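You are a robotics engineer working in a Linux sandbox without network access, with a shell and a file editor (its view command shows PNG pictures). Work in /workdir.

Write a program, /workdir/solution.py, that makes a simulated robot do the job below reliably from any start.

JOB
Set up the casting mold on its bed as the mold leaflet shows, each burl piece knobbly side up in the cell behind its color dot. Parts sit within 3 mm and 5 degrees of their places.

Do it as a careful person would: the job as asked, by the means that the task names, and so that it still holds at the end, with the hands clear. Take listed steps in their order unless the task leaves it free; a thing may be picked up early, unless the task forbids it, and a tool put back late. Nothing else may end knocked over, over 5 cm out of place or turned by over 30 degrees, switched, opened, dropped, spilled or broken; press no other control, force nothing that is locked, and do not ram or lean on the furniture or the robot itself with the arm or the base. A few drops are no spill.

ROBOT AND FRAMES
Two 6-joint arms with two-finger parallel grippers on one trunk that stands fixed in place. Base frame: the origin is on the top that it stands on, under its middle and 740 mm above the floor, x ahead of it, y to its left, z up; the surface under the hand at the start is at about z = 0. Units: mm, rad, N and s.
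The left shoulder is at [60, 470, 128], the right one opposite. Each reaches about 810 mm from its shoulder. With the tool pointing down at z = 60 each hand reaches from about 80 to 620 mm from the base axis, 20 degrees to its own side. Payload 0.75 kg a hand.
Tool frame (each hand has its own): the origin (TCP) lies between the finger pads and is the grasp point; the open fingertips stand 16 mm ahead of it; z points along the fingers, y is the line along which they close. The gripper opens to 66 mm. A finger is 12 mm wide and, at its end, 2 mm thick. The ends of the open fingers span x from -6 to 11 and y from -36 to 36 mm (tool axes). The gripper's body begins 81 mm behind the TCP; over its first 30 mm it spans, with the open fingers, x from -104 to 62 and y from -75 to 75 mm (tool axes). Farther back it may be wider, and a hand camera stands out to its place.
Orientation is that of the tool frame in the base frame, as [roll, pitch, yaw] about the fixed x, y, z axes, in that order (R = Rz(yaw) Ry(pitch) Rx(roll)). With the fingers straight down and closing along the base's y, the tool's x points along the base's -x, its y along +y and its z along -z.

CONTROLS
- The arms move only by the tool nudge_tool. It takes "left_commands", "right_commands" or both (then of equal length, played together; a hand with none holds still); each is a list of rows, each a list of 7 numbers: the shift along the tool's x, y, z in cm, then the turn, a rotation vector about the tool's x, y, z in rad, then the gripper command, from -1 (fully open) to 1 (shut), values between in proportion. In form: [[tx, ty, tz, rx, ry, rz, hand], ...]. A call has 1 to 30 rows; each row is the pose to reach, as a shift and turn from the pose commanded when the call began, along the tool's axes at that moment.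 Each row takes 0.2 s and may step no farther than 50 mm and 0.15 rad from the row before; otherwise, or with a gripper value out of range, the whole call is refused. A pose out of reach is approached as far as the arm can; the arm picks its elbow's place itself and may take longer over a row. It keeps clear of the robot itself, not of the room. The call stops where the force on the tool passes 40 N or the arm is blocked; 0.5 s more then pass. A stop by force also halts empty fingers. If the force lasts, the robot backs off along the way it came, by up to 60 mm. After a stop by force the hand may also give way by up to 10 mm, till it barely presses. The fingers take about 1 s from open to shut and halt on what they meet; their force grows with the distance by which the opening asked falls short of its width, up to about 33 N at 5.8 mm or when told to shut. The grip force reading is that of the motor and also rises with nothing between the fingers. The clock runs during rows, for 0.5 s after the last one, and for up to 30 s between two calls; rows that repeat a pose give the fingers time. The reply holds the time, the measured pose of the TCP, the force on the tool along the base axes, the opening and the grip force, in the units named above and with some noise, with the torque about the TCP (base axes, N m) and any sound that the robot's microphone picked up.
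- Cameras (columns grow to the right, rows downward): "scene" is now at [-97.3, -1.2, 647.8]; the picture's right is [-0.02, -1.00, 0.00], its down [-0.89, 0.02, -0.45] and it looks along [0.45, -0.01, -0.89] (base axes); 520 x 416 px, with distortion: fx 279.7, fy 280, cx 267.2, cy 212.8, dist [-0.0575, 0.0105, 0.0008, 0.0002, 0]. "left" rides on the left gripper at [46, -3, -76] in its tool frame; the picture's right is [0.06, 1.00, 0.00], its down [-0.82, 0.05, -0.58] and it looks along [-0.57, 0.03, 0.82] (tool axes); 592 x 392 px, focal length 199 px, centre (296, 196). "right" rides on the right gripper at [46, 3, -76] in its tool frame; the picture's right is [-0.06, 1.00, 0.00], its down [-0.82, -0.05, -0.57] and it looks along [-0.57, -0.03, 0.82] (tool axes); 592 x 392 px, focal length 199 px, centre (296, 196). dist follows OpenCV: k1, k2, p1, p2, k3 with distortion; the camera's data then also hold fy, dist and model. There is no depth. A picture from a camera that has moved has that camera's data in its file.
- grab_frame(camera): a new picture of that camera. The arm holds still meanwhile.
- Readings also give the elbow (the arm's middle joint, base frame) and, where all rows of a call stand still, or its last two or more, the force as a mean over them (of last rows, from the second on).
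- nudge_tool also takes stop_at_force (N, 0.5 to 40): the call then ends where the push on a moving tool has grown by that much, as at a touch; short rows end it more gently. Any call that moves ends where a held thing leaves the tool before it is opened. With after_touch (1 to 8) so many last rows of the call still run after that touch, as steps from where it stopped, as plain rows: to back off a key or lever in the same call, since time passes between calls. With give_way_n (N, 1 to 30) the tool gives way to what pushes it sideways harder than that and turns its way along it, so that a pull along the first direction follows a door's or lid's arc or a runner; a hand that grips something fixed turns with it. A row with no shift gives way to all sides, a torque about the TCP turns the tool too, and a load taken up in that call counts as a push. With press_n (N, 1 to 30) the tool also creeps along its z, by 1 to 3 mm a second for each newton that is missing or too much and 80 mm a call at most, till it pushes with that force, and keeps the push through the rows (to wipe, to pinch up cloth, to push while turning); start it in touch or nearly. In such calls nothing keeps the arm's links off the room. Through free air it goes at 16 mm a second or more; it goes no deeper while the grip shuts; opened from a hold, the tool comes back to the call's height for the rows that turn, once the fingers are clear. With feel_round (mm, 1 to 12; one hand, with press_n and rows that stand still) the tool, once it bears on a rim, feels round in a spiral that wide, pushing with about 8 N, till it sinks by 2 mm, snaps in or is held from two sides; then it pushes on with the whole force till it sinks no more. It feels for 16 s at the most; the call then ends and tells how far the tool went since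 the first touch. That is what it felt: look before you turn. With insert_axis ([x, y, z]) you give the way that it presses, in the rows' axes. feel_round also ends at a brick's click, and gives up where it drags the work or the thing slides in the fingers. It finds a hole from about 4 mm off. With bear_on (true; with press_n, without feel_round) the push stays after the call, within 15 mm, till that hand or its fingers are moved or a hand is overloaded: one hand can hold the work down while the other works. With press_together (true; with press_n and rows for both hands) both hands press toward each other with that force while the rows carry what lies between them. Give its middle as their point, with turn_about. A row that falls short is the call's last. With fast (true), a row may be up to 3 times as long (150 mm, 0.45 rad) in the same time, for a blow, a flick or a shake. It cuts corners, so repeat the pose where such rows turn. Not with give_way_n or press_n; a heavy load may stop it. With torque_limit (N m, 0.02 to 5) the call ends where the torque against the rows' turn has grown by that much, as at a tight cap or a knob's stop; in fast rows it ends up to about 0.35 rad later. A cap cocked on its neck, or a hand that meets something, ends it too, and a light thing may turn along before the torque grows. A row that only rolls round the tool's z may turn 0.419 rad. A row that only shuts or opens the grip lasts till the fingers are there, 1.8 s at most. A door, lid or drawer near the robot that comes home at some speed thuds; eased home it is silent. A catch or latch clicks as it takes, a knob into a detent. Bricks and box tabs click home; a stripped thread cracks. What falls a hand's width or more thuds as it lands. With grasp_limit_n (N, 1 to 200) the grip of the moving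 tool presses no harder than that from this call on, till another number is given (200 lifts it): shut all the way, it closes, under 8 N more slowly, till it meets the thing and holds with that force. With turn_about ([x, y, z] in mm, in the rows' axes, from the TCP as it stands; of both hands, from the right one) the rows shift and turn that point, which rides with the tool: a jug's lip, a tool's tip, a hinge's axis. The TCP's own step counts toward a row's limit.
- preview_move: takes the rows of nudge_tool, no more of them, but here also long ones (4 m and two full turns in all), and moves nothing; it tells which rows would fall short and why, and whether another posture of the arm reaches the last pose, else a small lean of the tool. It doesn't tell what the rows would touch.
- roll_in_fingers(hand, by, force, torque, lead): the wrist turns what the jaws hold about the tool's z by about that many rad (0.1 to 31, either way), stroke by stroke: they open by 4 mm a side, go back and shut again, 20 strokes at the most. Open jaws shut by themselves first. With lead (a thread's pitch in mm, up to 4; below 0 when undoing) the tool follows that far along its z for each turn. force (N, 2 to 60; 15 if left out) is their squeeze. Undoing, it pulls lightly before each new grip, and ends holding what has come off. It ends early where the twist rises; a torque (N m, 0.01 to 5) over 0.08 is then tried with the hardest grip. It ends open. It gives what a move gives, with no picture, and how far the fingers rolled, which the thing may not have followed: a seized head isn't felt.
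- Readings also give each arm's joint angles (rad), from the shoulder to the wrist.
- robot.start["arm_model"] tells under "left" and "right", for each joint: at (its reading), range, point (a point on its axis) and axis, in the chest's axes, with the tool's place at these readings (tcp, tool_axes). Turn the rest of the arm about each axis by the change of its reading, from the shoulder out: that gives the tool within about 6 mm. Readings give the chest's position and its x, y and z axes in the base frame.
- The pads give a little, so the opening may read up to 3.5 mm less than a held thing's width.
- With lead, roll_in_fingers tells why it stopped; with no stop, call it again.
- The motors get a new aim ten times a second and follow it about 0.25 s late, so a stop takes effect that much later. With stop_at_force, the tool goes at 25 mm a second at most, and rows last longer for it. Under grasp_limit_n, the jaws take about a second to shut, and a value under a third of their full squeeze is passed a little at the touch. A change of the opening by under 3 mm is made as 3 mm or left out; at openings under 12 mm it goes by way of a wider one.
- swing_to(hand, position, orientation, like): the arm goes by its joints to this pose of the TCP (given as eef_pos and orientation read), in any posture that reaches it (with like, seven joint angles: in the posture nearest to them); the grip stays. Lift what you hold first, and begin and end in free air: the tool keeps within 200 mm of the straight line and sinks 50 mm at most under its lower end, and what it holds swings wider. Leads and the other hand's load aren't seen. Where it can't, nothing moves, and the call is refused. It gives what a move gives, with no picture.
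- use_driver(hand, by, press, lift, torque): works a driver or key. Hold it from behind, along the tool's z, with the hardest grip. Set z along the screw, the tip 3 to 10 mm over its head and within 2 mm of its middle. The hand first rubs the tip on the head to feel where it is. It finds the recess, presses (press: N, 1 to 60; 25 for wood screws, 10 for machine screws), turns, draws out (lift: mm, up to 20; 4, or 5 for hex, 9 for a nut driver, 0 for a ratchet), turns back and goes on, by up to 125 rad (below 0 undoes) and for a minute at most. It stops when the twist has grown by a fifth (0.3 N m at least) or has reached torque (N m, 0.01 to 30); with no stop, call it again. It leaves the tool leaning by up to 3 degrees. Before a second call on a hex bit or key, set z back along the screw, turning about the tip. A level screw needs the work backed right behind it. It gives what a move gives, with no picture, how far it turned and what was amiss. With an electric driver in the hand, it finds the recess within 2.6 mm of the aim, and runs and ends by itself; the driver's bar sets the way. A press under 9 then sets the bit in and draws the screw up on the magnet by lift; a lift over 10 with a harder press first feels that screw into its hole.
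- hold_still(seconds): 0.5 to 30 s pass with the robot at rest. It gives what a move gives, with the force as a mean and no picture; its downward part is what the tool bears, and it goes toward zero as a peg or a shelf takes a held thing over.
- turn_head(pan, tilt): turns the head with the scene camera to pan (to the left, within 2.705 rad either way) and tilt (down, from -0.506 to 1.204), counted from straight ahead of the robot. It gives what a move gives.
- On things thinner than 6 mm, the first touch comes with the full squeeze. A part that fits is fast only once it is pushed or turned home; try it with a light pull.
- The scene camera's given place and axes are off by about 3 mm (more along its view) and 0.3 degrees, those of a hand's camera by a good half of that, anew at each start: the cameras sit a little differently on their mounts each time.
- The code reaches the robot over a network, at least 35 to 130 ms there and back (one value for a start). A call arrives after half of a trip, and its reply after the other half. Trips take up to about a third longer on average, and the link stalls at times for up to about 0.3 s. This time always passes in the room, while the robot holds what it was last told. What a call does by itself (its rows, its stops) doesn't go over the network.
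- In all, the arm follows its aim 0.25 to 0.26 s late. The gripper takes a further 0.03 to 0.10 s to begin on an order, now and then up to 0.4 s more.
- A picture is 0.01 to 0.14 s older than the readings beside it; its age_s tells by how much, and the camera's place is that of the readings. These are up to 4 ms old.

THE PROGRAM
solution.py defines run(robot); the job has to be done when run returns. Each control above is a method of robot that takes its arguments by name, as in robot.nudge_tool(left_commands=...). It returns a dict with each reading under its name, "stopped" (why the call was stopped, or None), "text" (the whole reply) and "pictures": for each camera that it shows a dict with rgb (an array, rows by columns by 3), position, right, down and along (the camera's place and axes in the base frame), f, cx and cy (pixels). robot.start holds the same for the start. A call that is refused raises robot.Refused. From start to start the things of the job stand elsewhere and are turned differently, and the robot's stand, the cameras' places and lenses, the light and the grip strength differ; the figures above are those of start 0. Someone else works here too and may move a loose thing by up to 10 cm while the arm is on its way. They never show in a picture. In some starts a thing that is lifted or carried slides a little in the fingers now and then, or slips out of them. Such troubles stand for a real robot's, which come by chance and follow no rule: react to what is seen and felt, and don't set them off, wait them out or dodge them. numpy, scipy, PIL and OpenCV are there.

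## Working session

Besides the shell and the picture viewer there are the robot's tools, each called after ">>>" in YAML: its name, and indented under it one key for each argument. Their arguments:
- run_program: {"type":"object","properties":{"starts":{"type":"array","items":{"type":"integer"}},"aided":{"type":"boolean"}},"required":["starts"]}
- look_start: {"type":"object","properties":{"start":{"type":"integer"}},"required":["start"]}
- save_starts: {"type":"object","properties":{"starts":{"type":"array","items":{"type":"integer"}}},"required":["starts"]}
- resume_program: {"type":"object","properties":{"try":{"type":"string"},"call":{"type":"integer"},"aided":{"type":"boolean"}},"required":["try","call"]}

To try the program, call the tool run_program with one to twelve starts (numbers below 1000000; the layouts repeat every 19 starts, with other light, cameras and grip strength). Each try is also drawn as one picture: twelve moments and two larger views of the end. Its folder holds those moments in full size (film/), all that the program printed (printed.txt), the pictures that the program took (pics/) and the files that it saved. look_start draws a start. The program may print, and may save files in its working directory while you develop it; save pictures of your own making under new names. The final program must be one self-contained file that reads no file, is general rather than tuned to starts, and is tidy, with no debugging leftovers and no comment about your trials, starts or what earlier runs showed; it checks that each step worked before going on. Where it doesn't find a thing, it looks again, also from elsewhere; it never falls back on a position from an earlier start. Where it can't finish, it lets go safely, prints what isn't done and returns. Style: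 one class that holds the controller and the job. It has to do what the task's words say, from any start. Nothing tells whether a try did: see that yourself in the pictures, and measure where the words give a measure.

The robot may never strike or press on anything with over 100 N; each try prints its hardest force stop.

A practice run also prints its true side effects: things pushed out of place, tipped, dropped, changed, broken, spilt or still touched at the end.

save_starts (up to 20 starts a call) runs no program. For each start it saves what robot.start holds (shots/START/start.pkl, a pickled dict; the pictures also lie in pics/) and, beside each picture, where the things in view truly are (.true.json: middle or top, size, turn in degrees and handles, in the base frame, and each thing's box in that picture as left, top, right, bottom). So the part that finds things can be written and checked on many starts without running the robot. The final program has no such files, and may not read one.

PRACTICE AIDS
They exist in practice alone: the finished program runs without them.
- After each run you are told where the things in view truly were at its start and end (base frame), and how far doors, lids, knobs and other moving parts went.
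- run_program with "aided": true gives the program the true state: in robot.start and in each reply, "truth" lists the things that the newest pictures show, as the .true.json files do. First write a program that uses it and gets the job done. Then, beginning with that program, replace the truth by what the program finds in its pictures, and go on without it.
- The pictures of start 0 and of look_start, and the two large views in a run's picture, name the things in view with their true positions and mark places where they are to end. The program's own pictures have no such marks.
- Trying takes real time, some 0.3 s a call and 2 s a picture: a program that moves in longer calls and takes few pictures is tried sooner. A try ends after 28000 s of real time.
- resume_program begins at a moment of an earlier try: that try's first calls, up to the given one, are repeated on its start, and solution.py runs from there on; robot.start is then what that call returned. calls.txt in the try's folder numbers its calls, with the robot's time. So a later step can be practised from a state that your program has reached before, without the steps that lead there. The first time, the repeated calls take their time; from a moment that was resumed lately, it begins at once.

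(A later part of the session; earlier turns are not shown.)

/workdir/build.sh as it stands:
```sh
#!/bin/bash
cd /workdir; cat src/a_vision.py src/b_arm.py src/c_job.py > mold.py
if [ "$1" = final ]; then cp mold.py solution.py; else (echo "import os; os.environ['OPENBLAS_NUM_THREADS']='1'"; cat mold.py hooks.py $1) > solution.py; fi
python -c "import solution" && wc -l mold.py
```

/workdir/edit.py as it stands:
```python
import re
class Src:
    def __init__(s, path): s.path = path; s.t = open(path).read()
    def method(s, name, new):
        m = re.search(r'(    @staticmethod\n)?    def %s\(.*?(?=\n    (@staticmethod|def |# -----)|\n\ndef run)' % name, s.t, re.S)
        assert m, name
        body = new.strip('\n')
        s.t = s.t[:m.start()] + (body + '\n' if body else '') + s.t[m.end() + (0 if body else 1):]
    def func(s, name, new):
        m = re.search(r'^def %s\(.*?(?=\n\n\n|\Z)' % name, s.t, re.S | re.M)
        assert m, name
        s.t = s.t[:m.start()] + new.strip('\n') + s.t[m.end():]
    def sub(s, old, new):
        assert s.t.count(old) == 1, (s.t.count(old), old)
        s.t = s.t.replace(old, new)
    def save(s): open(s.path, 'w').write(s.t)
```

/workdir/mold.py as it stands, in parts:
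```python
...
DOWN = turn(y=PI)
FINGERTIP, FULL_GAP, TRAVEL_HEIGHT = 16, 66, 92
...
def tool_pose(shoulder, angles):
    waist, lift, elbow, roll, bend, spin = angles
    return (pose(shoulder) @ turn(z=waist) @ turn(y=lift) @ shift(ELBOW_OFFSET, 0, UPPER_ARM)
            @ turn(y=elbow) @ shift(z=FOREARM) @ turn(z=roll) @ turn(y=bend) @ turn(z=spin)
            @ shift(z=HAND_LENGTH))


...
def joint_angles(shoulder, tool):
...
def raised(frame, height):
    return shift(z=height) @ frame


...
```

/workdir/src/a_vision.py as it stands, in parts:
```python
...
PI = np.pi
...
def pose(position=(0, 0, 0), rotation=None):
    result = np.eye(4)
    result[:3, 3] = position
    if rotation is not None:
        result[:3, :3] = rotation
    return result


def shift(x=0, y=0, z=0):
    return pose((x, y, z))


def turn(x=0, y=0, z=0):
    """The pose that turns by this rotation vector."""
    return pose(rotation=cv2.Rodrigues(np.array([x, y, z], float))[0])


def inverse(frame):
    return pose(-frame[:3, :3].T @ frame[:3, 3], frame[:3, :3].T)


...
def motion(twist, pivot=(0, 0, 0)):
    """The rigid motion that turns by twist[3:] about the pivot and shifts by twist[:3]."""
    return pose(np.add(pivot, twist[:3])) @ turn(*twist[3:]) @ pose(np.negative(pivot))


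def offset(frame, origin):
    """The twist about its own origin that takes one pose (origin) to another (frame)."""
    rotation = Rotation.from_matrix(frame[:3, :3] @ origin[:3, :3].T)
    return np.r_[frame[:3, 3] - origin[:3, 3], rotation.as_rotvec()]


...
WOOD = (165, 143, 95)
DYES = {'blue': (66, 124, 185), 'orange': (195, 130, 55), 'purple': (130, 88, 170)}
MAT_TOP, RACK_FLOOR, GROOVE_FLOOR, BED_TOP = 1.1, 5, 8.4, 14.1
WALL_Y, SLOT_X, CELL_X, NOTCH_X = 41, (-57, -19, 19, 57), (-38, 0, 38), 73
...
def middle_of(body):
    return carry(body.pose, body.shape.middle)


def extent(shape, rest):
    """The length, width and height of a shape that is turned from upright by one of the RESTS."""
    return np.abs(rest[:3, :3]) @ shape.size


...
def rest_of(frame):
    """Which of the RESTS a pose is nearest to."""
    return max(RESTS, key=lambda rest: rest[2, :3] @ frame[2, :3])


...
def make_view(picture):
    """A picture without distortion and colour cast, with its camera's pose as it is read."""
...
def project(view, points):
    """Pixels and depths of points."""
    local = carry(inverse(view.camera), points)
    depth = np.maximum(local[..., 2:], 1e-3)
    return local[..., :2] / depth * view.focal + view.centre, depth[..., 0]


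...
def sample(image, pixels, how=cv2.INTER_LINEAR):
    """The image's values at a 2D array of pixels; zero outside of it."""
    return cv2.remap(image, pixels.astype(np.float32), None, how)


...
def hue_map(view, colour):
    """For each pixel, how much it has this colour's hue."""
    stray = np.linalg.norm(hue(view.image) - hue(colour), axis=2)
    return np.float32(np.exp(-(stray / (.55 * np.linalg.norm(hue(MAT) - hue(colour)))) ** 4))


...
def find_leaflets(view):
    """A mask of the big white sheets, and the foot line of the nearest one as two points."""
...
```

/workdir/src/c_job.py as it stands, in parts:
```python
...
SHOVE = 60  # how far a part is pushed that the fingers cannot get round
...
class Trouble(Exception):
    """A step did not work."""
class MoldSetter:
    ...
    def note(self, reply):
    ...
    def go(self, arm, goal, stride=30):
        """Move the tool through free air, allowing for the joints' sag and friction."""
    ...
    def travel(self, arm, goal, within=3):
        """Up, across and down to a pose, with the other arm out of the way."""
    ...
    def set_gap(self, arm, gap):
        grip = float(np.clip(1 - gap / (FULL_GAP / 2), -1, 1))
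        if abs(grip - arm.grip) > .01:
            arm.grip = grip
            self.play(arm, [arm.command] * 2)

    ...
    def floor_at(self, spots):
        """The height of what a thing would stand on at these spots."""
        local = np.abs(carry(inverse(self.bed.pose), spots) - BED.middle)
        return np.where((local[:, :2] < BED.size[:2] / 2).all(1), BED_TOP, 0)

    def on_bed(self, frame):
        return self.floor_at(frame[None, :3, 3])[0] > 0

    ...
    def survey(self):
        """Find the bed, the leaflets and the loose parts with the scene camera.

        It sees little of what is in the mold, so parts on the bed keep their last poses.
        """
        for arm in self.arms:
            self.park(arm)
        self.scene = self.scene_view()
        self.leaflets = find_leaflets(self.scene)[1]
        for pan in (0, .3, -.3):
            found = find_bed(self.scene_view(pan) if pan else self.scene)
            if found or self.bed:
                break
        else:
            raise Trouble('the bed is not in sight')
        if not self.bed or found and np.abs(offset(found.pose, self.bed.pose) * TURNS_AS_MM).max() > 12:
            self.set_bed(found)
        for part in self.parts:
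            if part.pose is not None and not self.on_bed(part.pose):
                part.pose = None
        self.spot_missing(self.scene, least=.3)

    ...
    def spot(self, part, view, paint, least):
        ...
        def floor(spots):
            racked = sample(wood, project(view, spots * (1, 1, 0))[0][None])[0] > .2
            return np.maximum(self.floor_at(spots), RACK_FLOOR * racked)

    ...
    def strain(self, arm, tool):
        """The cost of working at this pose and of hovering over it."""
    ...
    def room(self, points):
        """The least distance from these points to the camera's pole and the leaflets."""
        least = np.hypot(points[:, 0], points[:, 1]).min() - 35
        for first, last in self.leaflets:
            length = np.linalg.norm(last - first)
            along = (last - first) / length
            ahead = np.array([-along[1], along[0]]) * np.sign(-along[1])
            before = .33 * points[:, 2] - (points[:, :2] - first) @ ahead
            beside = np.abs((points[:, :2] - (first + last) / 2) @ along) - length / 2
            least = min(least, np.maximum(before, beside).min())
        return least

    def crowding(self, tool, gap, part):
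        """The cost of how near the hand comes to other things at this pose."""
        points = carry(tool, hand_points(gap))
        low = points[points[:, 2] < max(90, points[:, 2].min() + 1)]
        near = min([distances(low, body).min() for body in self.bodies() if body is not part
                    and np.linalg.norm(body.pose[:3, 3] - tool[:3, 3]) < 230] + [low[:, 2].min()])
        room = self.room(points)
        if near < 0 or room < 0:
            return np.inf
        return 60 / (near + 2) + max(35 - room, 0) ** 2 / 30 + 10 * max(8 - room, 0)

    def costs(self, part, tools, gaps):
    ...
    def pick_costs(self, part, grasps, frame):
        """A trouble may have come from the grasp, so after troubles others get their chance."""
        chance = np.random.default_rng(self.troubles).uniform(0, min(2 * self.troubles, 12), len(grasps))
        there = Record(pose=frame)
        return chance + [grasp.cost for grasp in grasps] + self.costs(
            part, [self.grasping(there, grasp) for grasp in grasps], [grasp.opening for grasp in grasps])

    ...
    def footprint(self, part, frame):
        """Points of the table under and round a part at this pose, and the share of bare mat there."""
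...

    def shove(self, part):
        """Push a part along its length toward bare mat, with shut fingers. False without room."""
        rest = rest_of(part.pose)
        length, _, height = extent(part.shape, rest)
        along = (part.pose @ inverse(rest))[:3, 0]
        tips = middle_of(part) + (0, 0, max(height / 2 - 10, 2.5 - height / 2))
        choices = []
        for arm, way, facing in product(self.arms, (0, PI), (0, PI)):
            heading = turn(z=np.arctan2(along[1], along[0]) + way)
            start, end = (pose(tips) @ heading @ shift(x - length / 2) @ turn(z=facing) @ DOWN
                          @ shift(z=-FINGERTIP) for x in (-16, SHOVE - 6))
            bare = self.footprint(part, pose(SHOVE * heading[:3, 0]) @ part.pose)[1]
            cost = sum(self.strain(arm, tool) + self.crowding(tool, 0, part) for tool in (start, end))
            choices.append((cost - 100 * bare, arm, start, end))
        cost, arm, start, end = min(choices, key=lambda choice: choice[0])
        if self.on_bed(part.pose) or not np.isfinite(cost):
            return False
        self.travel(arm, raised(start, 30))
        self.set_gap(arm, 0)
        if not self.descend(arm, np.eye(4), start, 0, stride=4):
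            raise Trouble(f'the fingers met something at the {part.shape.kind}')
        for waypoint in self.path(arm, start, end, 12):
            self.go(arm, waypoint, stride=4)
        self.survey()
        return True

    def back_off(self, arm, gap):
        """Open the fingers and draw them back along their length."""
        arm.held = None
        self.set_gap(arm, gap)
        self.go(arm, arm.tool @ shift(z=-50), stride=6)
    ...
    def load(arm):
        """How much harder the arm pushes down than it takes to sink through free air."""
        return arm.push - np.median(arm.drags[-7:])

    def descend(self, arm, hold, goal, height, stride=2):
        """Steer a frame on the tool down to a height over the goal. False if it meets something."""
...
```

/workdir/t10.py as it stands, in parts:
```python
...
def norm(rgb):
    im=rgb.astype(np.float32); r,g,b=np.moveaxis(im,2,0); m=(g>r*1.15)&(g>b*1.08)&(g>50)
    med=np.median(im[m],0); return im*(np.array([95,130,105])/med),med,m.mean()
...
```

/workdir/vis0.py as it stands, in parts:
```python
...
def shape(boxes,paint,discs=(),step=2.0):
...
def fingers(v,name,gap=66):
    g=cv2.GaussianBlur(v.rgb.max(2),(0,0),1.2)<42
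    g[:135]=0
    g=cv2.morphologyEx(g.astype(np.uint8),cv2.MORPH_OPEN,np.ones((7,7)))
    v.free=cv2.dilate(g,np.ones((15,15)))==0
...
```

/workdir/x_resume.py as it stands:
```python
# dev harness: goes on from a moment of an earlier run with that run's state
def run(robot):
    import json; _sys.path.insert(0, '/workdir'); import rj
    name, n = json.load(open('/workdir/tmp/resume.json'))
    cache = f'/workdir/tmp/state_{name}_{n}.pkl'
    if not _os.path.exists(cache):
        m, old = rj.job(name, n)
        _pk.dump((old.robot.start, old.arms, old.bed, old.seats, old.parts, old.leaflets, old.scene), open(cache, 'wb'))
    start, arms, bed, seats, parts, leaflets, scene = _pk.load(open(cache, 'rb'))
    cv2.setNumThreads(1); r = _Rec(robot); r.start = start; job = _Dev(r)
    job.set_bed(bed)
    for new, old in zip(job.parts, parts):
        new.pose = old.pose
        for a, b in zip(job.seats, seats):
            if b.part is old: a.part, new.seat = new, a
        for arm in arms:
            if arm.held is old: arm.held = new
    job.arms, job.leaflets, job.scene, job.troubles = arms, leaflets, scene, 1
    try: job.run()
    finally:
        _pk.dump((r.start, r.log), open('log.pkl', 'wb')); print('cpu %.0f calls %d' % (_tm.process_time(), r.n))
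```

View /workdir/runs/026_start32/film.png

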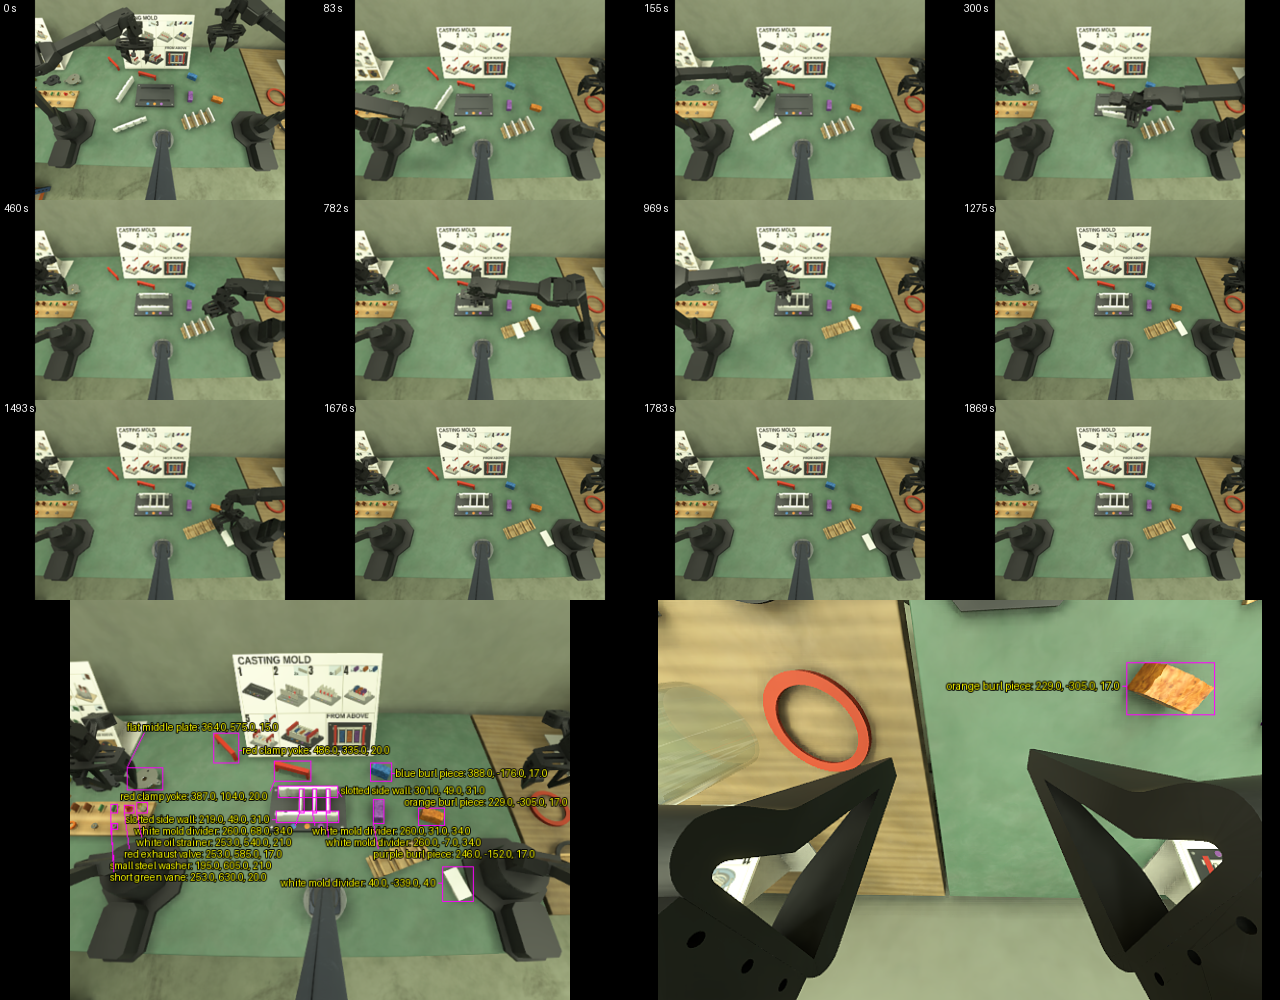

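```bash
cd /workdir && awk '/^\[73 /,/^\[92 /' runs/026_start32/dbg.txt | cut -c1-120 | head -12; awk '/^\[99 /,/^\[104 /' runs/026_start32/dbg.txt | cut -c1-120; awk '/^\[123 /,/^\[126 /' runs/026_start32/dbg.txt | cut -c1-120;  awk '/^\[19 /,/^\[26 /' runs/026_start32/dbg.txt | cut -c1-120; python - <<'E'
import pickle
start, log = pickle.load(open('runs/026_start32/log.pkl','rb'))
for n in (100,101,102,103,104,175,177):
    r=log[n-1][2]; print(n, r.get('right_eef_pos'), r.get('right_orientation'), r.get('right_wrist_force'), r.get('right_joint angles'))
print(log[174][2]['text'][-700:])
E
grep -E "RECOVER|plan|SHOVE" runs/026_start32/dbg.txt | sed -n 20,60p | cut -c1-200
```

```text
[73 1244s]    descend (0,) {'stride': 4}
[74 1245s]     creep 0.0 0.0 -4.0 0.0 0.0 0.0 -> 0.3 -0.6 24.1 -0.3 -0.2 -0.1 load -1.3
[75 1247s]     creep -0.2 0.4 -4.0 0.0 0.0 0.0 -> 0.8 0.2 20.5 -0.3 -0.3 -0.1 load 0.9
[76 1248s]     creep -0.6 0.0 -4.0 0.0 0.0 0.0 -> 0.5 0.4 16.7 -0.3 -0.3 -0.1 load -0.4
[77 1250s]     creep -0.4 -0.3 -4.0 0.0 0.0 0.0 -> -0.1 0.1 13.4 -0.3 -0.3 -0.1 load 0.2
[78 1251s]     creep 0.0 0.0 -4.0 0.0 0.0 0.0 -> -0.2 -0.1 9.0 -0.3 -0.3 -0.1 load -0.5
[79 1253s]     creep 0.0 0.0 -4.0 0.0 0.0 0.0 -> -0.5 -0.2 5.4 -0.4 -0.3 -0.0 load 0.4
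[80 1254s]     creep 0.3 0.0 -4.0 0.0 0.0 0.0 -> 0.2 0.8 0.9 -0.3 -0.3 -0.0 load 1.3
[81 1256s]     creep 0.0 -0.6 -0.9 0.0 0.0 0.0 -> -0.1 0.1 -0.5 -0.3 -0.3 -0.0 load 0.9
[92 1275s] survey [265.09  56.78] [('divider', ([116, -309, 4], 0)), ('burl', ([395, -171, 16], 1)), ('burl', ([233, -30
[99 1291s]   cal right False 0/0 [0. 0. 0. 0. 0. 0.]
[99 1291s]   ident divider True 7 ['120/146', '130/166', '129/166'] [ 0.74  0.4  -0.22 -0.02 -0.   -0.16] z 6.8 up [-19.
[101 1294s]    descend (0,) {'stride': 4}
[102 1295s]     creep 0.0 0.0 -4.0 0.0 0.0 -0.2 -> 0.9 -0.5 15.4 0.1 0.1 -0.1 load -0.1
[103 1297s]     creep -0.6 0.3 -4.0 0.0 0.0 0.0 -> 1.0 -0.2 12.2 0.1 0.1 0.0 load 4.9
[104 1298s]     creep -0.7 0.0 -4.0 0.0 0.0 0.0 -> 1.3 0.2 11.7 0.9 0.3 0.7 load 24.9
[123 1338s]    descend (0,) {'stride': 4}
[124 1340s]     creep -0.4 -0.5 -4.0 0.0 0.0 0.2 -> -0.1 -0.3 15.1 -0.2 -0.1 -0.4 load 0.0
[125 1342s]     creep 0.0 0.2 -4.0 0.0 0.0 0.3 -> 0.5 -0.1 11.3 -0.4 -0.1 -0.1 load 0.0
[126 1343s]     creep -0.3 0.0 -4.0 0.0 0.0 0.0 -> 0.9 0.6 9.4 -0.2 -0.0 0.4 load 13.3
[19 1127s]    descend (0,) {'stride': 4}
[20 1129s]     creep 0.0 0.0 -4.0 0.0 0.0 0.1 -> 0.5 1.2 19.0 0.9 -0.6 0.0 load 0.3
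[21 1130s]     creep -0.3 -0.8 -4.0 -0.6 0.4 0.0 -> 0.2 -0.1 15.0 0.4 -0.3 0.1 load -0.3
[22 1132s]     creep 0.0 0.0 -4.0 0.0 0.0 0.0 -> 1.3 0.6 11.7 0.5 -0.6 0.1 load 1.2
[23 1133s]     creep -0.9 -0.4 -4.0 -0.3 0.4 0.0 -> 0.5 -0.5 7.8 0.0 0.1 -0.2 load -0.4
[24 1135s]     creep -0.3 0.4 -4.0 0.0 0.0 0.0 -> 1.1 -0.4 4.0 -0.1 -0.1 -0.3 load -0.2
[25 1136s]     creep -0.8 0.3 -4.0 0.0 0.0 0.2 -> -0.3 0.2 -0.5 -0.1 0.1 -0.3 load 0.8
[26 1142s]   grip right 45.4 of 39.0 [-0.9  0.6 -0.6  0.1  0.1  0.2]
100 [137.9, -307.6, 43.2] [3.117, 0.354, 0.22] [0.9, 2.4, 1.9] [0.901, -0.157, 0.0, 2.471, 0.222, 1.133, -2.592]
101 [139.5, -306.9, 40.5] [3.121, 0.353, 0.222] [0.8, 0.5, 4.5] [0.897, -0.148, 0.0, 2.473, 0.222, 1.119, -2.601]
102 [140.2, -307.4, 36.4] [3.117, 0.353, 0.214] [0.2, 0.4, 3.8] [0.894, -0.133, 0.0, 2.478, 0.222, 1.101, -2.599]
103 [140.3, -307.2, 33.3] [3.117, 0.353, 0.216] [2.8, -1.3, 8.8] [0.894, -0.124, 0.0, 2.482, 0.225, 1.087, -2.604]
104 [140.6, -306.7, 32.8] [3.131, 0.353, 0.232] [1.4, -5.9, 28.8] [0.89, -0.124, 0.0, 2.484, 0.23, 1.082, -2.627]
175 [87.3, -324.8, 43.6] [3.077, 0.522, 0.197] [-3.0, -4.4, 0.9] [0.969, -0.169, 0.0, 2.55, 0.326, 1.213, -2.574]
177 [87.9, -324.5, 42.3] [3.077, 0.524, 0.199] [-3.0, -3.3, 2.3] [0.965, -0.162, 0.0, 2.548, 0.326, 1.21, -2.58]
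0.0, 2.292, 0.017, 1.447, -0.134]
left_elbow: [-52.0, 452.9, 412.1]
right_eef_pos: [87.3, -324.8, 43.6]
right_orientation: [3.077, 0.522, 0.197]
right_wrist_force: [-3.0, -4.4, 0.9]
right_moment: [-0.06, -0.06, 0.04]
right_finger_gap: 65.5
right_gripper_force: 0.0
right_joint angles: [0.969, -0.169, 0.0, 2.55, 0.326, 1.213, -2.574]
right_elbow: [65.0, -463.2, 434.0]
right hand out of reach, approached as far as the arm can: row 1 (row 1: the arm would meet the robot's body; short by 6.0 mm and 0.017 rad)
right joints allow a turn about the tool's z of: [0.349, 0.0]
chest position: [-0.0, -0.1, 128.0]
chest axes: [[1.0, 0.0, 0.0], [0.0, 1.0, 0.0], [0.0, 0.0, 1.0]]
head pan, tilt: [0.0, 1.051]
[166 1418s] SHOVED True
[166 1418s] plan divider [  55. -310.] right FALLEN cost 43 lean -0 w 39.0 0.0s
[171 1432s] plan divider [  59. -308.] right FALLEN cost 27 lean -0 w 39.0 0.0s
[225 1492s] RECOVER the fingers met something at the divider
[235 1513s] plan divider [  55. -310.] right FALLEN cost 42 lean -0 w 39.0 0.0s
[240 1528s] plan divider [  60. -308.] right FALLEN cost 20 lean -0 w 39.0 0.0s
[245 1533s] RECOVER the right arm does not get to its goal
[253 1552s] plan divider [  55. -310.] right FALLEN cost 40 lean -0 w 39.0 0.0s
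[261 1570s] RECOVER the right arm does not get to its goal
[269 1589s] plan divider [  55. -310.] right FALLEN cost 43 lean -0 w 39.0 0.0s
[276 1599s] RECOVER the right arm does not get to its goal
[283 1612s] plan divider [  55. -310.] right FALLEN cost 41 lean -0 w 39.0 0.0s
[291 1629s] RECOVER the right arm does not get to its goal
[299 1647s] plan divider [  55. -310.] right FALLEN cost 41 lean -0 w 39.0 0.0s
[307 1664s] RECOVER the right arm does not get to its goal
[315 1682s] plan divider [  55. -310.] right FALLEN cost 44 lean -0 w 39.0 0.0s
[322 1693s] RECOVER the right arm does not get to its goal
[329 1706s] plan divider [  55. -310.] right FALLEN cost 44 lean -0 w 39.0 0.0s
[337 1716s] plan divider [  57. -308.] right FALLEN cost 26 lean -0 w 39.0 0.0s
[337 1716s] SHOVE divider [  64. -327.    9.]
[365 1762s] SHOVED True
[365 1762s] plan divider [  38. -316.] right FALLEN cost 51 lean -0 w 39.0 0.0s
[369 1770s] plan divider [  40. -314.] right FALLEN cost 32 lean -0 w 39.0 0.0s
[377 1776s] RECOVER the right arm stopped: stopped in row 1 (right hand): the force on the tool passed its limit at 47 N (the readings are from after the stop) (hand on the robot's body); the commande
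[385 1790s] plan divider [  38. -316.] right FALLEN cost 48 lean -0 w 39.0 0.0s
[393 1807s] RECOVER the right arm does not get to its goal
[401 1826s] plan divider [  38. -316.] right FALLEN cost 50 lean -0 w 39.0 0.0s
[408 1836s] RECOVER the right arm does not get to its goal
[415 1848s] plan divider [  38. -316.] right FALLEN cost 49 lean -0 w 39.0 0.0s
[418 1858s] RECOVER a move was refused: row 1 steps farther than a row can; nothing moved
```

```bash
cd /workdir && cat > ed7.py <<'E'
from edit import Src
v = Src('src/a_vision.py')
v.sub("MAT_TOP, RACK_FLOOR, GROOVE_FLOOR, BED_TOP = 1.1, 5, 8.4, 14.1", "MAT_TOP, HOLDER_FLOOR, HOLDER_TOP, GROOVE_FLOOR, BED_TOP = 1.1, 5, 15, 8.4, 14.1")
v.save()
s = Src('src/c_job.py')
s.sub("""            racked = sample(wood, project(view, spots * (1, 1, 0))[0][None])[0] > .2
            return np.maximum(self.floor_at(spots), RACK_FLOOR * racked)""", """            on_holder = sample(wood, project(view, spots * (1, 1, 0))[0][None])[0] > .2
            return np.maximum(self.floor_at(spots), HOLDER_FLOOR * on_holder)""")
s.method('play', '''
    def play(self, arm, commands):
        """Send the tool's command through these poses."""
        path = [arm.command]
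        for command in commands:
            start, step = path[-1], offset(command, path[-1])
            count = int(max(np.linalg.norm(step[:3]) / 48, np.linalg.norm(step[3:]) / .145)) + 1
            path += [motion(step * (k + 1) / count, start[:3, 3]) @ start for k in range(count)]
        steps = [offset(inverse(arm.command) @ command, np.eye(4)) for command in path[1:31]]
        rows = [[*(step[:3] / 10).tolist(), *step[3:].tolist(), arm.grip] for step in steps]
        try:
            reply = self.robot.nudge_tool(**{arm.name + '_commands': rows})
        except self.robot.Refused as refusal:
            raise Trouble(f'a move was refused: {refusal}')
        arm.command = arm.command @ motion(steps[-1])
        self.note(reply)
        if reply['stopped']:
            arm.command, arm.heading = arm.reading, np.zeros(6)
            raise Trouble(f'the {arm.name} arm stopped: {reply["stopped"]}')
        if 'out of reach' in reply['text']:
            arm.command = tool_pose(arm.shoulder, joint_angles(arm.shoulder, arm.reading) + arm.lag)
        if arm.held and arm.gap < arm.width - 4:
            raise Trouble(f'the {arm.held.shape.kind} has slipped out')
        if path[31:]:
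            self.play(arm, path[31:])
''')
s.sub('''        """The least distance from these points to the camera's pole and the leaflets."""
        least = np.hypot(points[:, 0], points[:, 1]).min() - 35
''', '''        """The least distance from these points to the camera's pole, the arms' feet and the leaflets."""
        least = np.hypot(points[:, 0], points[:, 1]).min() - 35
        for arm in self.arms:
            apart = np.linalg.norm((points - arm.shoulder)[:, :2], axis=1)
            least = min(least, (apart - np.maximum(105 - points[:, 2] / 4, 70)).min())
''')
s.sub('''        return 60 / (near + 2) + max(35 - room, 0) ** 2 / 30 + 10 * max(8 - room, 0)
''', '''        spots = project(self.scene, low * (1, 1, 0) + (0, 0, HOLDER_TOP / 2))[0]
        on_holder = (sample(self.scene.wood, spots[None])[0] * (low[:, 2] < HOLDER_TOP)).max()
        return 60 / (near + 2) + max(35 - room, 0) ** 2 / 30 + 10 * max(8 - room, 0) + 60 * on_holder
''')
s.sub('''        self.leaflets = find_leaflets(self.scene)[1]
''', '''        self.scene.wood = cv2.blur(hue_map(self.scene, WOOD), (5, 5))
        self.leaflets = find_leaflets(self.scene)[1]
''')
s.method('shove', '''
    def shove(self, part):
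        """Push a part along its length to a better place, with shut fingers. False without room."""
        rest = rest_of(part.pose)
        grasps = self.grasps(part.shape, rest, shared=True)
        length, _, height = extent(part.shape, rest)
        along = (part.pose @ inverse(rest))[:3, 0]
        tips = middle_of(part) + (0, 0, max(height / 2 - 10, 2.5 - height / 2))
        choices = []
        for way in (0, PI):
            heading = turn(z=np.arctan2(along[1], along[0]) + way)
            landing = pose(SHOVE * heading[:3, 0]) @ part.pose
            gain = 100 * self.footprint(part, landing)[1] - self.pick_costs(part, grasps, landing).min()
            for arm, facing in product(self.arms, (0, PI)):
                ends = [pose(tips) @ heading @ shift(x - length / 2) @ turn(z=facing) @ DOWN
                        @ shift(z=-FINGERTIP) for x in (-16, SHOVE - 6)]
                cost = sum(self.strain(arm, tool) + self.crowding(tool, 0, part) for tool in ends)
                choices.append((cost - gain, arm, *ends))
        cost, arm, start, end = min(choices, key=lambda choice: choice[0])
        if self.on_bed(part.pose) or not np.isfinite(cost):
            return False
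        self.travel(arm, raised(start, 30))
        self.set_gap(arm, 0)
        if not self.descend(arm, np.eye(4), start, 0, stride=3):
            raise Trouble(f'the fingers met something at the {part.shape.kind}')
        for waypoint in self.path(arm, start, end, 12):
            self.go(arm, waypoint, stride=4)
        self.survey()
        return True
''')
s.save()
E
python ed7.py && ./build.sh x_resume.py && cat t40.py && python - <<'E'
import pickle, cv2, numpy as np, mold as M
start, log = pickle.load(open('/workdir/runs/026_start32/log.pkl','rb'))
pic=[l for l in log if l[0]=='grab_frame' and l[1]['camera']=='scene'][3][2]['pictures']['scene']
v=M.make_view(pic); im=v.image[...,::-1].clip(0,255).astype(np.uint8); w=cv2.blur(M.hue_map(v,M.WOOD),(5,5))
im=cv2.resize(im,None,fx=2,fy=2)
for z in (0,60,140):
  for s in (1,-1):
    a=np.linspace(0,6.3,90); r=max(105-z/4,70)
    for u in M.project(v,np.c_[60+r*np.cos(a),s*470+r*np.sin(a),a*0+z])[0]: cv2.circle(im,tuple((u*2).astype(int)),1,(0,0,255),-1)
cv2.imwrite('/workdir/tmp/z.png',np.vstack([im[150:700],cv2.cvtColor(cv2.resize(np.uint8(w*255),None,fx=2,fy=2),cv2.COLOR_GRAY2BGR)[150:700]]))
E
```

```text
1763 mold.py
"""plan feasibility: each layout as surveyed, then with one part moved at random"""
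import sys, pickle, glob, os, numpy as np, cv2, mold as M, t27
from mold import *
def scenes():
    if os.path.exists('tmp/scenes.pkl'): return pickle.load(open('tmp/scenes.pkl','rb'))
    S={}
    for d in sorted(glob.glob('runs/0[12]*_start*'),reverse=True):
        k=int(d.split('start')[1])%19
        if k in S or not os.path.exists(d+'/log.pkl') or d[5:8]=='021': continue
        st,log=pickle.load(open(d+'/log.pkl','rb'))
        S[k]=({a:b for a,b in st.items() if a!='pictures'},[r for n,kw,r in log if n=='grab_frame' and kw['camera']=='scene'][0]['pictures']['scene'])
    pickle.dump(S,open('tmp/scenes.pkl','wb')); return S
def make(st,pic):
    r=t27.R(pic); r.start=st; j=MoldSetter(r)
    for a in j.arms: a.parked=True
    j.survey(); return j
def course(j,rng=None):
    out=[]; moved=set()
    for _ in range(30):
        empty=[s for s in j.seats if s.part is None]
        if not empty: break
        seats=[s for s in empty if s.shape is empty[0].shape]; shape=seats[0].shape
        plan=j.plan(j.loose(shape),seats); part=plan.part
        if rng is not None and id(part) not in moved and shape is not DIVIDER:
            moved.add(id(part)); others=[b for b in j.bodies() if b is not part]
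            for _ in range(200):
                a=rng.uniform(0,2*PI); p=shift(*rng.uniform(50,100)*np.array([np.cos(a),np.sin(a)]))@part.pose@turn(z=rng.uniform(-.5,.5))
                pts=carry(p,shape.points[::3])
                if min(distances(pts,b).min() for b in others)>15 and j.room(pts)>15 and p[0,3]>60 and abs(p[1,3])<440: part.pose=p; break
            plan=j.plan([part],seats)
        if not np.isfinite(plan.cost):
            out.append('NOWAY-%s(%d,%d room %d)'%(shape.kind,*part.pose[:2,3],j.room(carry(part.pose,shape.corners)))); plan.seat=seats[0]; plan.goal=seats[0].pose
        else: out.append('%s%s%.0f'%(shape.kind[0],'' if plan.seat else '>',plan.cost))
        part.pose=plan.goal
        if plan.seat: plan.seat.part,part.seat=part,plan.seat
    return out
if __name__=='__main__':
    S=scenes(); N=int(sys.argv[2])
    for k in sorted(S)[int(sys.argv[1])::2]:
        j=make(*S[k]); P=[p.pose for p in j.parts]; print(k,*course(j),flush=True)
        for n in range(N):
            for p,q in zip(j.parts,P): p.pose,p.seat=q,None
            for s in j.seats: s.part=None
            bad=[x for x in course(j,np.random.default_rng(100*k+n)) if 'NOWAY' in x]
            if bad: print('   moved',*bad,flush=True)
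```

View /workdir/tmp/z.png

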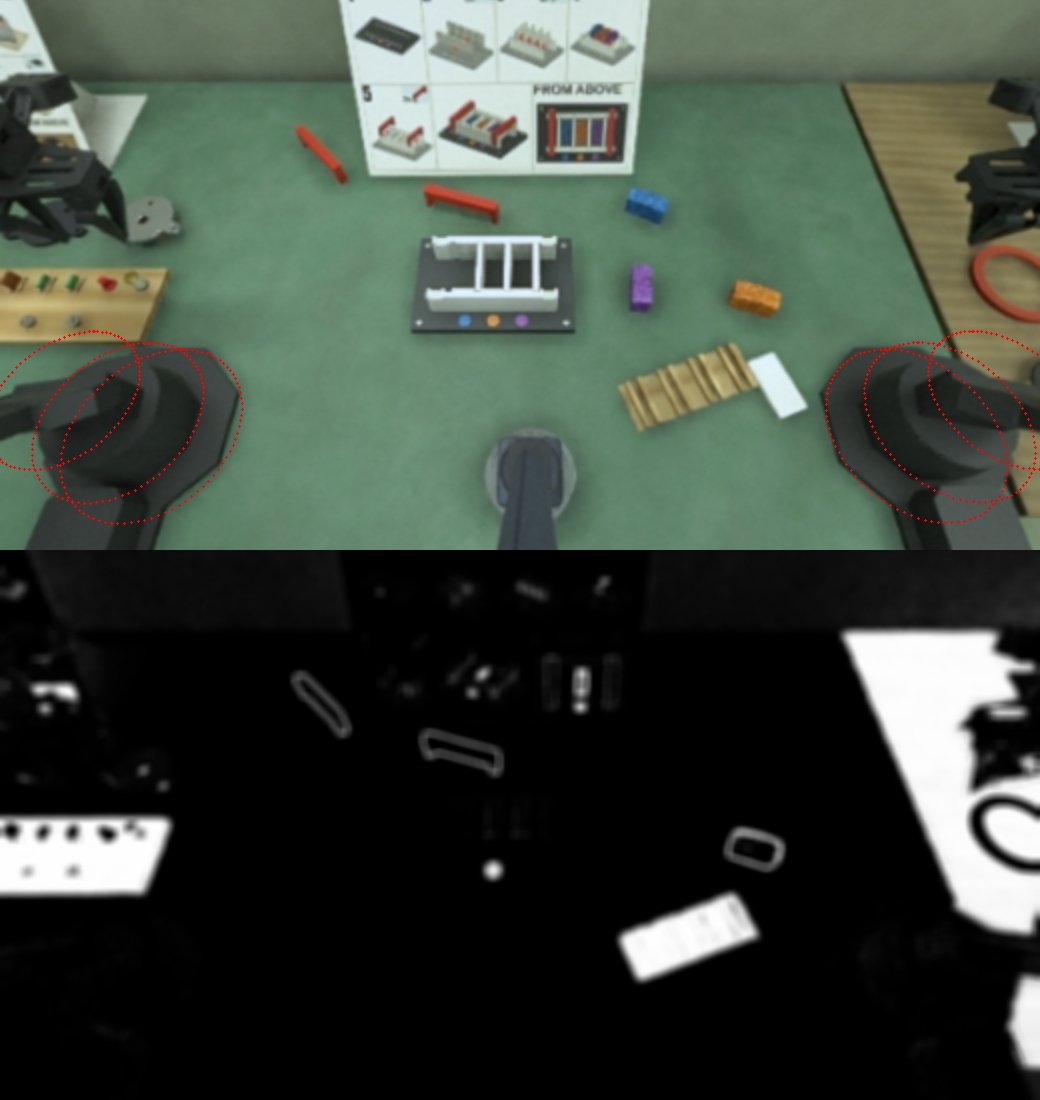

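```bash
cd /workdir && python - <<'E'
from edit import Src
s = Src('src/c_job.py')
s.sub("self.scene.wood = cv2.blur(hue_map(self.scene, WOOD), (5, 5))", "self.scene.wood = cv2.dilate(cv2.erode(hue_map(self.scene, WOOD), np.ones((7, 7))), np.ones((9, 9)))")
s.save()
E
./build.sh x_resume.py; export OPENBLAS_NUM_THREADS=1; python t40.py 0 0 > tmp/o0 & python t40.py 1 0 > tmp/o1; wait; sort -n tmp/o0 tmp/o1
```

```text
1763 mold.py
0 w6 w11 d13 d22 d50 d>22 d6 b>37 b20 b49 b42 y14 y23
1 w8 w19 d8 d11 d18 d27 b45 b33 b23 y14 y>30 y14
2 w6 w12 d12 d18 d49 d>22 d6 b>38 b19 b48 b36 y14 y39
3 w6 w9 d12 d18 d49 d>22 d6 b>35 b20 b52 b51 y15 y25
4 w8 w10 d7 d6 d16 d20 b34 b58 b36 y24 y33
5 w7 w21 d7 d9 d15 d28 b38 b29 b20 y14 y32
6 w8 w9 d7 d7 d13 d21 b36 b60 b27 y14 y28
7 w7 w25 d8 d6 d10 d15 b28 b25 b26 y16 y>35 y14
8 w9 w10 d7 d9 d16 d39 b27 b20 b19 y16 y>30 y14
9 w6 w9 d12 d17 d21 d44 b>35 b19 b53 b37 y18 y25
10 w10 w10 d7 d6 d13 d30 b27 b22 b49 y14 y16
11 w10 w13 d7 d9 d14 d15 b20 b24 b19 y20 y20
12 w10 w16 d7 d8 d10 d13 b28 b21 b19 y16 y>37 y19
13 w6 w8 d11 d18 d32 d>24 d7 b>37 b20 b42 b30 y17 y34
14 w9 w39 d7 d8 d10 d10 b21 b19 b19 y15 y34
15 w7 w9 d12 d20 d47 d>22 d6 b>35 b20 b47 b48 y14 y27
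16 w6 w9 d12 d22 d50 d>22 d6 b>35 b20 b49 b37 y14 y37
17 w8 w24 d7 d7 d9 d12 b20 b32 b>40 b19 y24 y30
18 w6 w8 d10 d14 d29 d>23 d7 b>35 b20 b40 b28 y14 y21
```

>>> resume_program:
  try: "025_start32"
  call: 650
  aided: true

```text
start 32: the program ran to its end; ended at 2094 s after 629 calls; force stops 0; side effects: none; picture: runs/027_start32/film.png
truly, at the start (base frame, mm): slotted side wall middle [76.0, 167.0, 23.0], turned 113.0 degrees; red clamp yoke middle [486.0, 335.0, 20.0], turned -47.0 degrees; slotted side wall middle [287.0, 224.0, 23.0], turned -23.0 degrees; red clamp yoke middle [387.0, 104.0, 20.0], turned -18.0 degrees; white mold divider middle [92.0, -122.0, 25.0], turned -73.0 degrees; white mold divider middle [105.0, -164.0, 25.0], turned -73.0 degrees; white mold divider middle [118.0, -206.0, 25.0], turned -73.0 degrees; white mold divider middle [131.0, -248.0, 25.0], turned -73.0 degrees; blue burl piece middle [388.0, -176.0, 17.0], turned 152.0 degrees; orange burl piece middle [229.0, -305.0, 17.0], turned -21.0 degrees; purple burl piece middle [246.0, -152.0, 17.0], turned -97.0 degrees; mold leaflet middle [555.0, 48.0, 133.0], turned -89.0 degrees; divider holder middle [111.0, -185.0, 8.0], turned -73.0 degrees
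truly, at the end (base frame, mm): slotted side wall middle [301.0, 51.0, 31.0], turned 90.0 degrees; red clamp yoke middle [259.0, -22.0, 47.0], turned 91.0 degrees; slotted side wall middle [219.0, 51.0, 31.0], turned -90.0 degrees; red clamp yoke middle [260.0, 123.0, 47.0], turned -90.0 degrees; white mold divider middle [260.0, 31.0, 34.0], turned 90.0 degrees; white mold divider middle [260.0, 69.0, 34.0], turned -90.0 degrees; white mold divider middle [260.0, -7.0, 34.0], turned -90.0 degrees; white mold divider middle [260.0, 107.0, 34.0], turned 90.0 degrees; blue burl piece middle [260.0, 87.0, 31.0], turned 90.0 degrees; orange burl piece middle [260.0, 51.0, 31.0], turned -90.0 degrees; purple burl piece middle [262.0, 11.0, 31.0], turned 90.0 degrees; white oil strainer middle [253.0, 540.0, 21.0], turned -90.0 degrees; red exhaust valve middle [253.0, 585.0, 17.0], turned -90.0 degrees; small steel washer middle [195.0, 605.0, 21.0], turned -90.0 degrees; short green vane middle [253.0, 630.0, 20.0], turned 0.0 degrees; flat middle plate middle [364.0, 575.0, 15.0], turned -90.0 degrees
Trouble: the fingers missed the divider
Trouble: the fingers missed the divider
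The mold is set up.
cpu 45 calls 629
```

```bash
cd /workdir && grep -E "RECOVER|plan|SHOVE|ASKEW|FEEL" runs/027_start32/dbg.txt | cut -c1-130; echo '["025_start5", 484]' > tmp/resume.json
```

```text
[10 1109s] plan divider [ 142. -260.] right FALLEN cost 63 lean -0 w 39.0 0.0s
[16 1119s] plan divider [ 158. -297.] right FALLEN cost 60 lean 0 w 39.0 0.0s
[29 1145s] RECOVER the fingers missed the divider
[40 1168s] plan divider [ 144. -264.] right FALLEN cost 65 lean -0 w 39.0 0.0s
[46 1184s] plan divider [ 162. -300.] right FALLEN cost 61 lean 0 w 39.0 0.0s
[57 1202s] RECOVER the fingers missed the divider
[68 1226s] plan divider [ 145. -267.] right FALLEN cost 58 lean -0 w 39.0 0.0s
[74 1236s] plan divider [ 161. -304.] right FALLEN cost 64 lean -0 w 39.0 0.0s
[74 1236s] SHOVE divider [ 154. -286.    9.]
[100 1273s] SHOVED True
[100 1273s] plan divider [  90. -299.] right FALLEN cost 51 lean -0 w 39.0 0.0s
[105 1282s] plan divider [  93. -297.] right FALLEN cost 34 lean -0 w 39.0 0.0s
[144 1346s] plan divider [126.  -7.] left divider 1 cost 13 lean -12 w 8.0 0.1s
[149 1350s] plan divider [123.  -7.] left divider 1 cost 13 lean -12 w 8.0 0.1s
[203 1435s] FEEL divider 1 (0, 0) True
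[223 1462s] plan burl [ 395. -171.] right [139.83  25.52] cost 47 lean 30 w 25.0 1.7s
[227 1471s] plan burl [ 394. -170.] right [139.83  25.52] cost 47 lean 30 w 25.0 1.7s
[256 1514s] plan burl [139.  26.] left blue burl piece cost 24 lean 0 w 58.0 0.1s
[262 1525s] plan burl [140.  25.] left blue burl piece cost 24 lean 0 w 58.0 0.1s
[325 1616s] plan burl [ 233. -301.] right orange burl piece cost 43 lean 10 w 58.0 0.1s
[331 1630s] plan burl [ 234. -298.] right orange burl piece cost 43 lean 10 w 58.0 0.1s
[401 1729s] plan burl [ 251. -147.] right purple burl piece cost 32 lean 10 w 58.0 0.1s
[404 1737s] plan burl [ 251. -146.] right purple burl piece cost 32 lean 10 w 58.0 0.1s
[472 1834s] plan yoke [394. 111.] left left yoke cost 19 lean 10 w 13.6 0.4s
[476 1845s] plan yoke [393. 111.] left left yoke cost 19 lean 10 w 13.6 0.4s
[542 1950s] FEEL left yoke (0, 0) True
[549 1958s]   ASKEW left yoke False ['0.74', '0.60', '0.54']
[549 1958s] plan yoke [494. 345.] left right yoke cost 37 lean -24 w 13.6 0.2s
[553 1964s] plan yoke [490. 341.] left right yoke cost 41 lean -24 w 13.6 0.2s
[616 2070s] FEEL right yoke (0, 0) True
[625 2082s]   ASKEW right yoke False ['0.75', '0.63', '0.65']
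```

>>> resume_program:
  try: "025_start5"
  call: 484
  aided: true

```text
start 5: the program ran to its end; ended at 1726 s after 616 calls; force stops 0; side effects: none; picture: runs/028_start5/film.png
truly, at the start (base frame, mm): slotted side wall middle [221.0, 323.0, 23.0], turned -88.0 degrees; red clamp yoke middle [312.0, 347.0, 20.0], turned 136.0 degrees; slotted side wall middle [157.0, 208.0, 23.0], turned 90.0 degrees; red clamp yoke middle [283.0, 174.0, 20.0], turned 103.0 degrees; white mold divider middle [145.0, -170.0, 25.0], turned -111.0 degrees; white mold divider middle [130.0, -211.0, 25.0], turned -111.0 degrees; white mold divider middle [114.0, -252.0, 25.0], turned -111.0 degrees; white mold divider middle [98.0, -293.0, 25.0], turned -111.0 degrees; blue burl piece middle [300.0, -275.0, 17.0], turned -68.0 degrees; orange burl piece middle [220.0, -328.0, 17.0], turned 159.0 degrees; purple burl piece middle [278.0, -178.0, 17.0], turned -73.0 degrees; mold leaflet middle [532.0, 5.0, 133.0], turned -81.0 degrees; divider holder middle [122.0, -231.0, 8.0], turned -111.0 degrees
truly, at the end (base frame, mm): slotted side wall middle [301.0, 1.0, 31.0], turned 90.0 degrees; red clamp yoke middle [260.0, 74.0, 47.0], turned -90.0 degrees; slotted side wall middle [219.0, 1.0, 31.0], turned -90.0 degrees; red clamp yoke middle [260.0, -73.0, 47.0], turned 90.0 degrees; white mold divider middle [260.0, 57.0, 34.0], turned -90.0 degrees; white mold divider middle [260.0, 19.0, 34.0], turned -90.0 degrees; white mold divider middle [260.0, -56.0, 34.0], turned 90.0 degrees; white mold divider middle [260.0, -19.0, 34.0], turned -90.0 degrees; blue burl piece middle [259.0, 37.0, 31.0], turned -89.0 degrees; orange burl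 piece middle [259.0, 0.0, 31.0], turned 91.0 degrees; purple burl piece middle [260.0, -39.0, 31.0], turned -90.0 degrees; white oil strainer middle [253.0, 490.0, 21.0], turned -90.0 degrees; red exhaust valve middle [253.0, 535.0, 17.0], turned -90.0 degrees; small steel washer middle [195.0, 555.0, 21.0], turned -90.0 degrees; short green vane middle [253.0, 580.0, 20.0], turned 0.0 degrees; pump parts board middle [225.0, 595.0, 12.0], turned -90.0 degrees
The mold is set up.
cpu 35 calls 616
```

```bash
cd /workdir && python - <<'E'
import pickle, glob, numpy as np
for f in sorted(glob.glob('runs/0*/log.pkl')):
    try: st,log=pickle.load(open(f,'rb'))
    except Exception as e: continue
    for i,(n,kw,r) in enumerate(log):
        if r.get('stopped') and 'left the tool' in r['stopped']:
            h='left' if '(left' in r['stopped'] else 'right'
            print(f[5:-8], i+1, r['stopped'][:20], [(round(q[2]['time'],1), [round(x) for x in q[2][h+'_eef_pos']], len(q[1].get(h+'_commands',[]))) for q in log[i-3:i+1] if h+'_eef_pos' in q[2]])
E
grep -h "SLID" runs/02[2-8]*/dbg.txt | cut -c1-110 | head -40
```

```text
[272 466s]   SLID wall ['128/168', '144/170'] change [-1.  -0.1 -2.4] truth-est [ 2.6  0.5 -0.6] tilt 11 (10)
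[472 802s]   SLID divider ['184/222', '226/248'] change [0.9 0.2 2.8] truth-est [ 2.2  0.9 -0.2] tilt 10 (10)
[600 981s]   SLID divider ['179/250', '188/250'] change [-0.6 -2.3 -0.9] truth-est [1.8 3.3 1.3] tilt 180 (1)
[907 1404s]   SLID yoke ['125/148', '141/148'] change [-2.1  0.8  0.6] truth-est [ 1.9 -1.7  0.1] tilt 10 (10)
[61 101s]   SLID wall ['149/170', '159/171'] change [1.1 3.3 1. ] 
[677 1139s]   SLID burl ['60/110', '70/110'] change [-0.4  2.6  0.4] 
[300 502s]   SLID divider ['210/230', '217/234'] change [1.2 2.  2.4] 
[459 762s]   SLID divider ['200/250', '228/250'] change [1.1 1.4 3. ] 
[731 1190s]   SLID burl ['30/52', '40/52'] change [-3.  -1.1 -0. ] 
[932 1512s]   SLID yoke ['131/186', '160/186'] change [1.5 1.3 2.5] 
[303 524s]   SLID divider ['177/307', '208/307'] change [-1.1 -7.  -2.6] truth-est [ 0.9 -2.9 -7.2] tilt 10 (1
[310 533s]   SLID divider ['214/307', '266/307'] change [0.5 5.8 2.2] truth-est [-1.  -3.9 -0.8] tilt 10 (10)
[1154 1928s]   SLID yoke ['78/116', '105/118'] change [-2.2  6.7 -3. ] truth-est [-2.9 -3.2  0.8] tilt 10 (10)
[575 915s]   SLID divider ['179/250', '221/250'] change [2.2 1.8 4.5] truth-est [-3.4 -0.4 -0. ] tilt 11 (11)
[658 1042s]   SLID divider ['185/250', '207/250'] change [2.9 1.3 4.5] truth-est [-5.  -1.1 -0.3] tilt 11 (11)
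[1072 1761s]   SLID burl ['66/110', '69/110'] change [2.4 0.1 0.5] truth-est [-5.1 -0.7  1.1] tilt 0 (0)
[244 1496s]   SLID burl ['75/110', '78/110'] change [-2.4  0.8 -0.1] truth-est [-4.9 -7.4  0.9] tilt 0 (0)
[69 903s]   SLID divider ['116/212', '204/250'] change [-0.1  2.2  7.4] truth-est [ 0.6 -5.6 -0.1] tilt 8 (8)
[370 1354s]   SLID burl ['27/52', '42/52'] change [-3.4 -1.7 -0.1] truth-est [ 0.6 -5.8 -0.5] tilt 0 (0)Traceback (most recent call last):
  File "<stdin>", line 5, in <module>
ValueError: too many values to unpack (expected 3)
```

```bash
cd /workdir && python - <<'E'
import pickle, glob, numpy as np
for f in sorted(glob.glob('runs/018*/log.pkl')+glob.glob('runs/024*/log.pkl')):
    st,log=pickle.load(open(f,'rb'))
    for i,(n,kw,r) in enumerate(log):
        if r.get('stopped') and 'left the tool' in r['stopped']:
            h='left' if '(left' in r['stopped'] else 'right'
            print(f[5:-8], i+1, r['stopped'][:20], [(round(q[2]['time'],1), [round(x) for x in q[2][h+'_eef_pos']], len(q[1].get(h+'_commands',[]))) for q in log[i-3:i+1] if h+'_eef_pos' in q[2]])
E
```

```text
018_start9 56 stopped in row 7 (le [(81.2, [138, 102, 39], 5), (82.7, [138, 102, 39], 2), (84.1, [137, 102, 51], 4), (86.7, [137, 103, 131], 7)]
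018_start9 157 stopped in row 5 (le [(251.9, [327, 289, 40], 5), (253.3, [327, 290, 40], 2), (254.8, [326, 290, 53], 4), (256.8, [326, 291, 102], 7)]
024_start25 596 stopped in row 9 (ri [(986.6, [234, -439, 34], 2), (988.0, [233, -439, 47], 4), (990.0, [233, -441, 126], 7), (992.8, [246, -251, 123], 18)]
024_start33 61 stopped in row 4 (le [(98.5, [414, 270, 129], 7), (100.7, [265, 101, 126], 8), (102.5, [208, -52, 126], 6), (104.5, [213, -55, 86], 4)]
```

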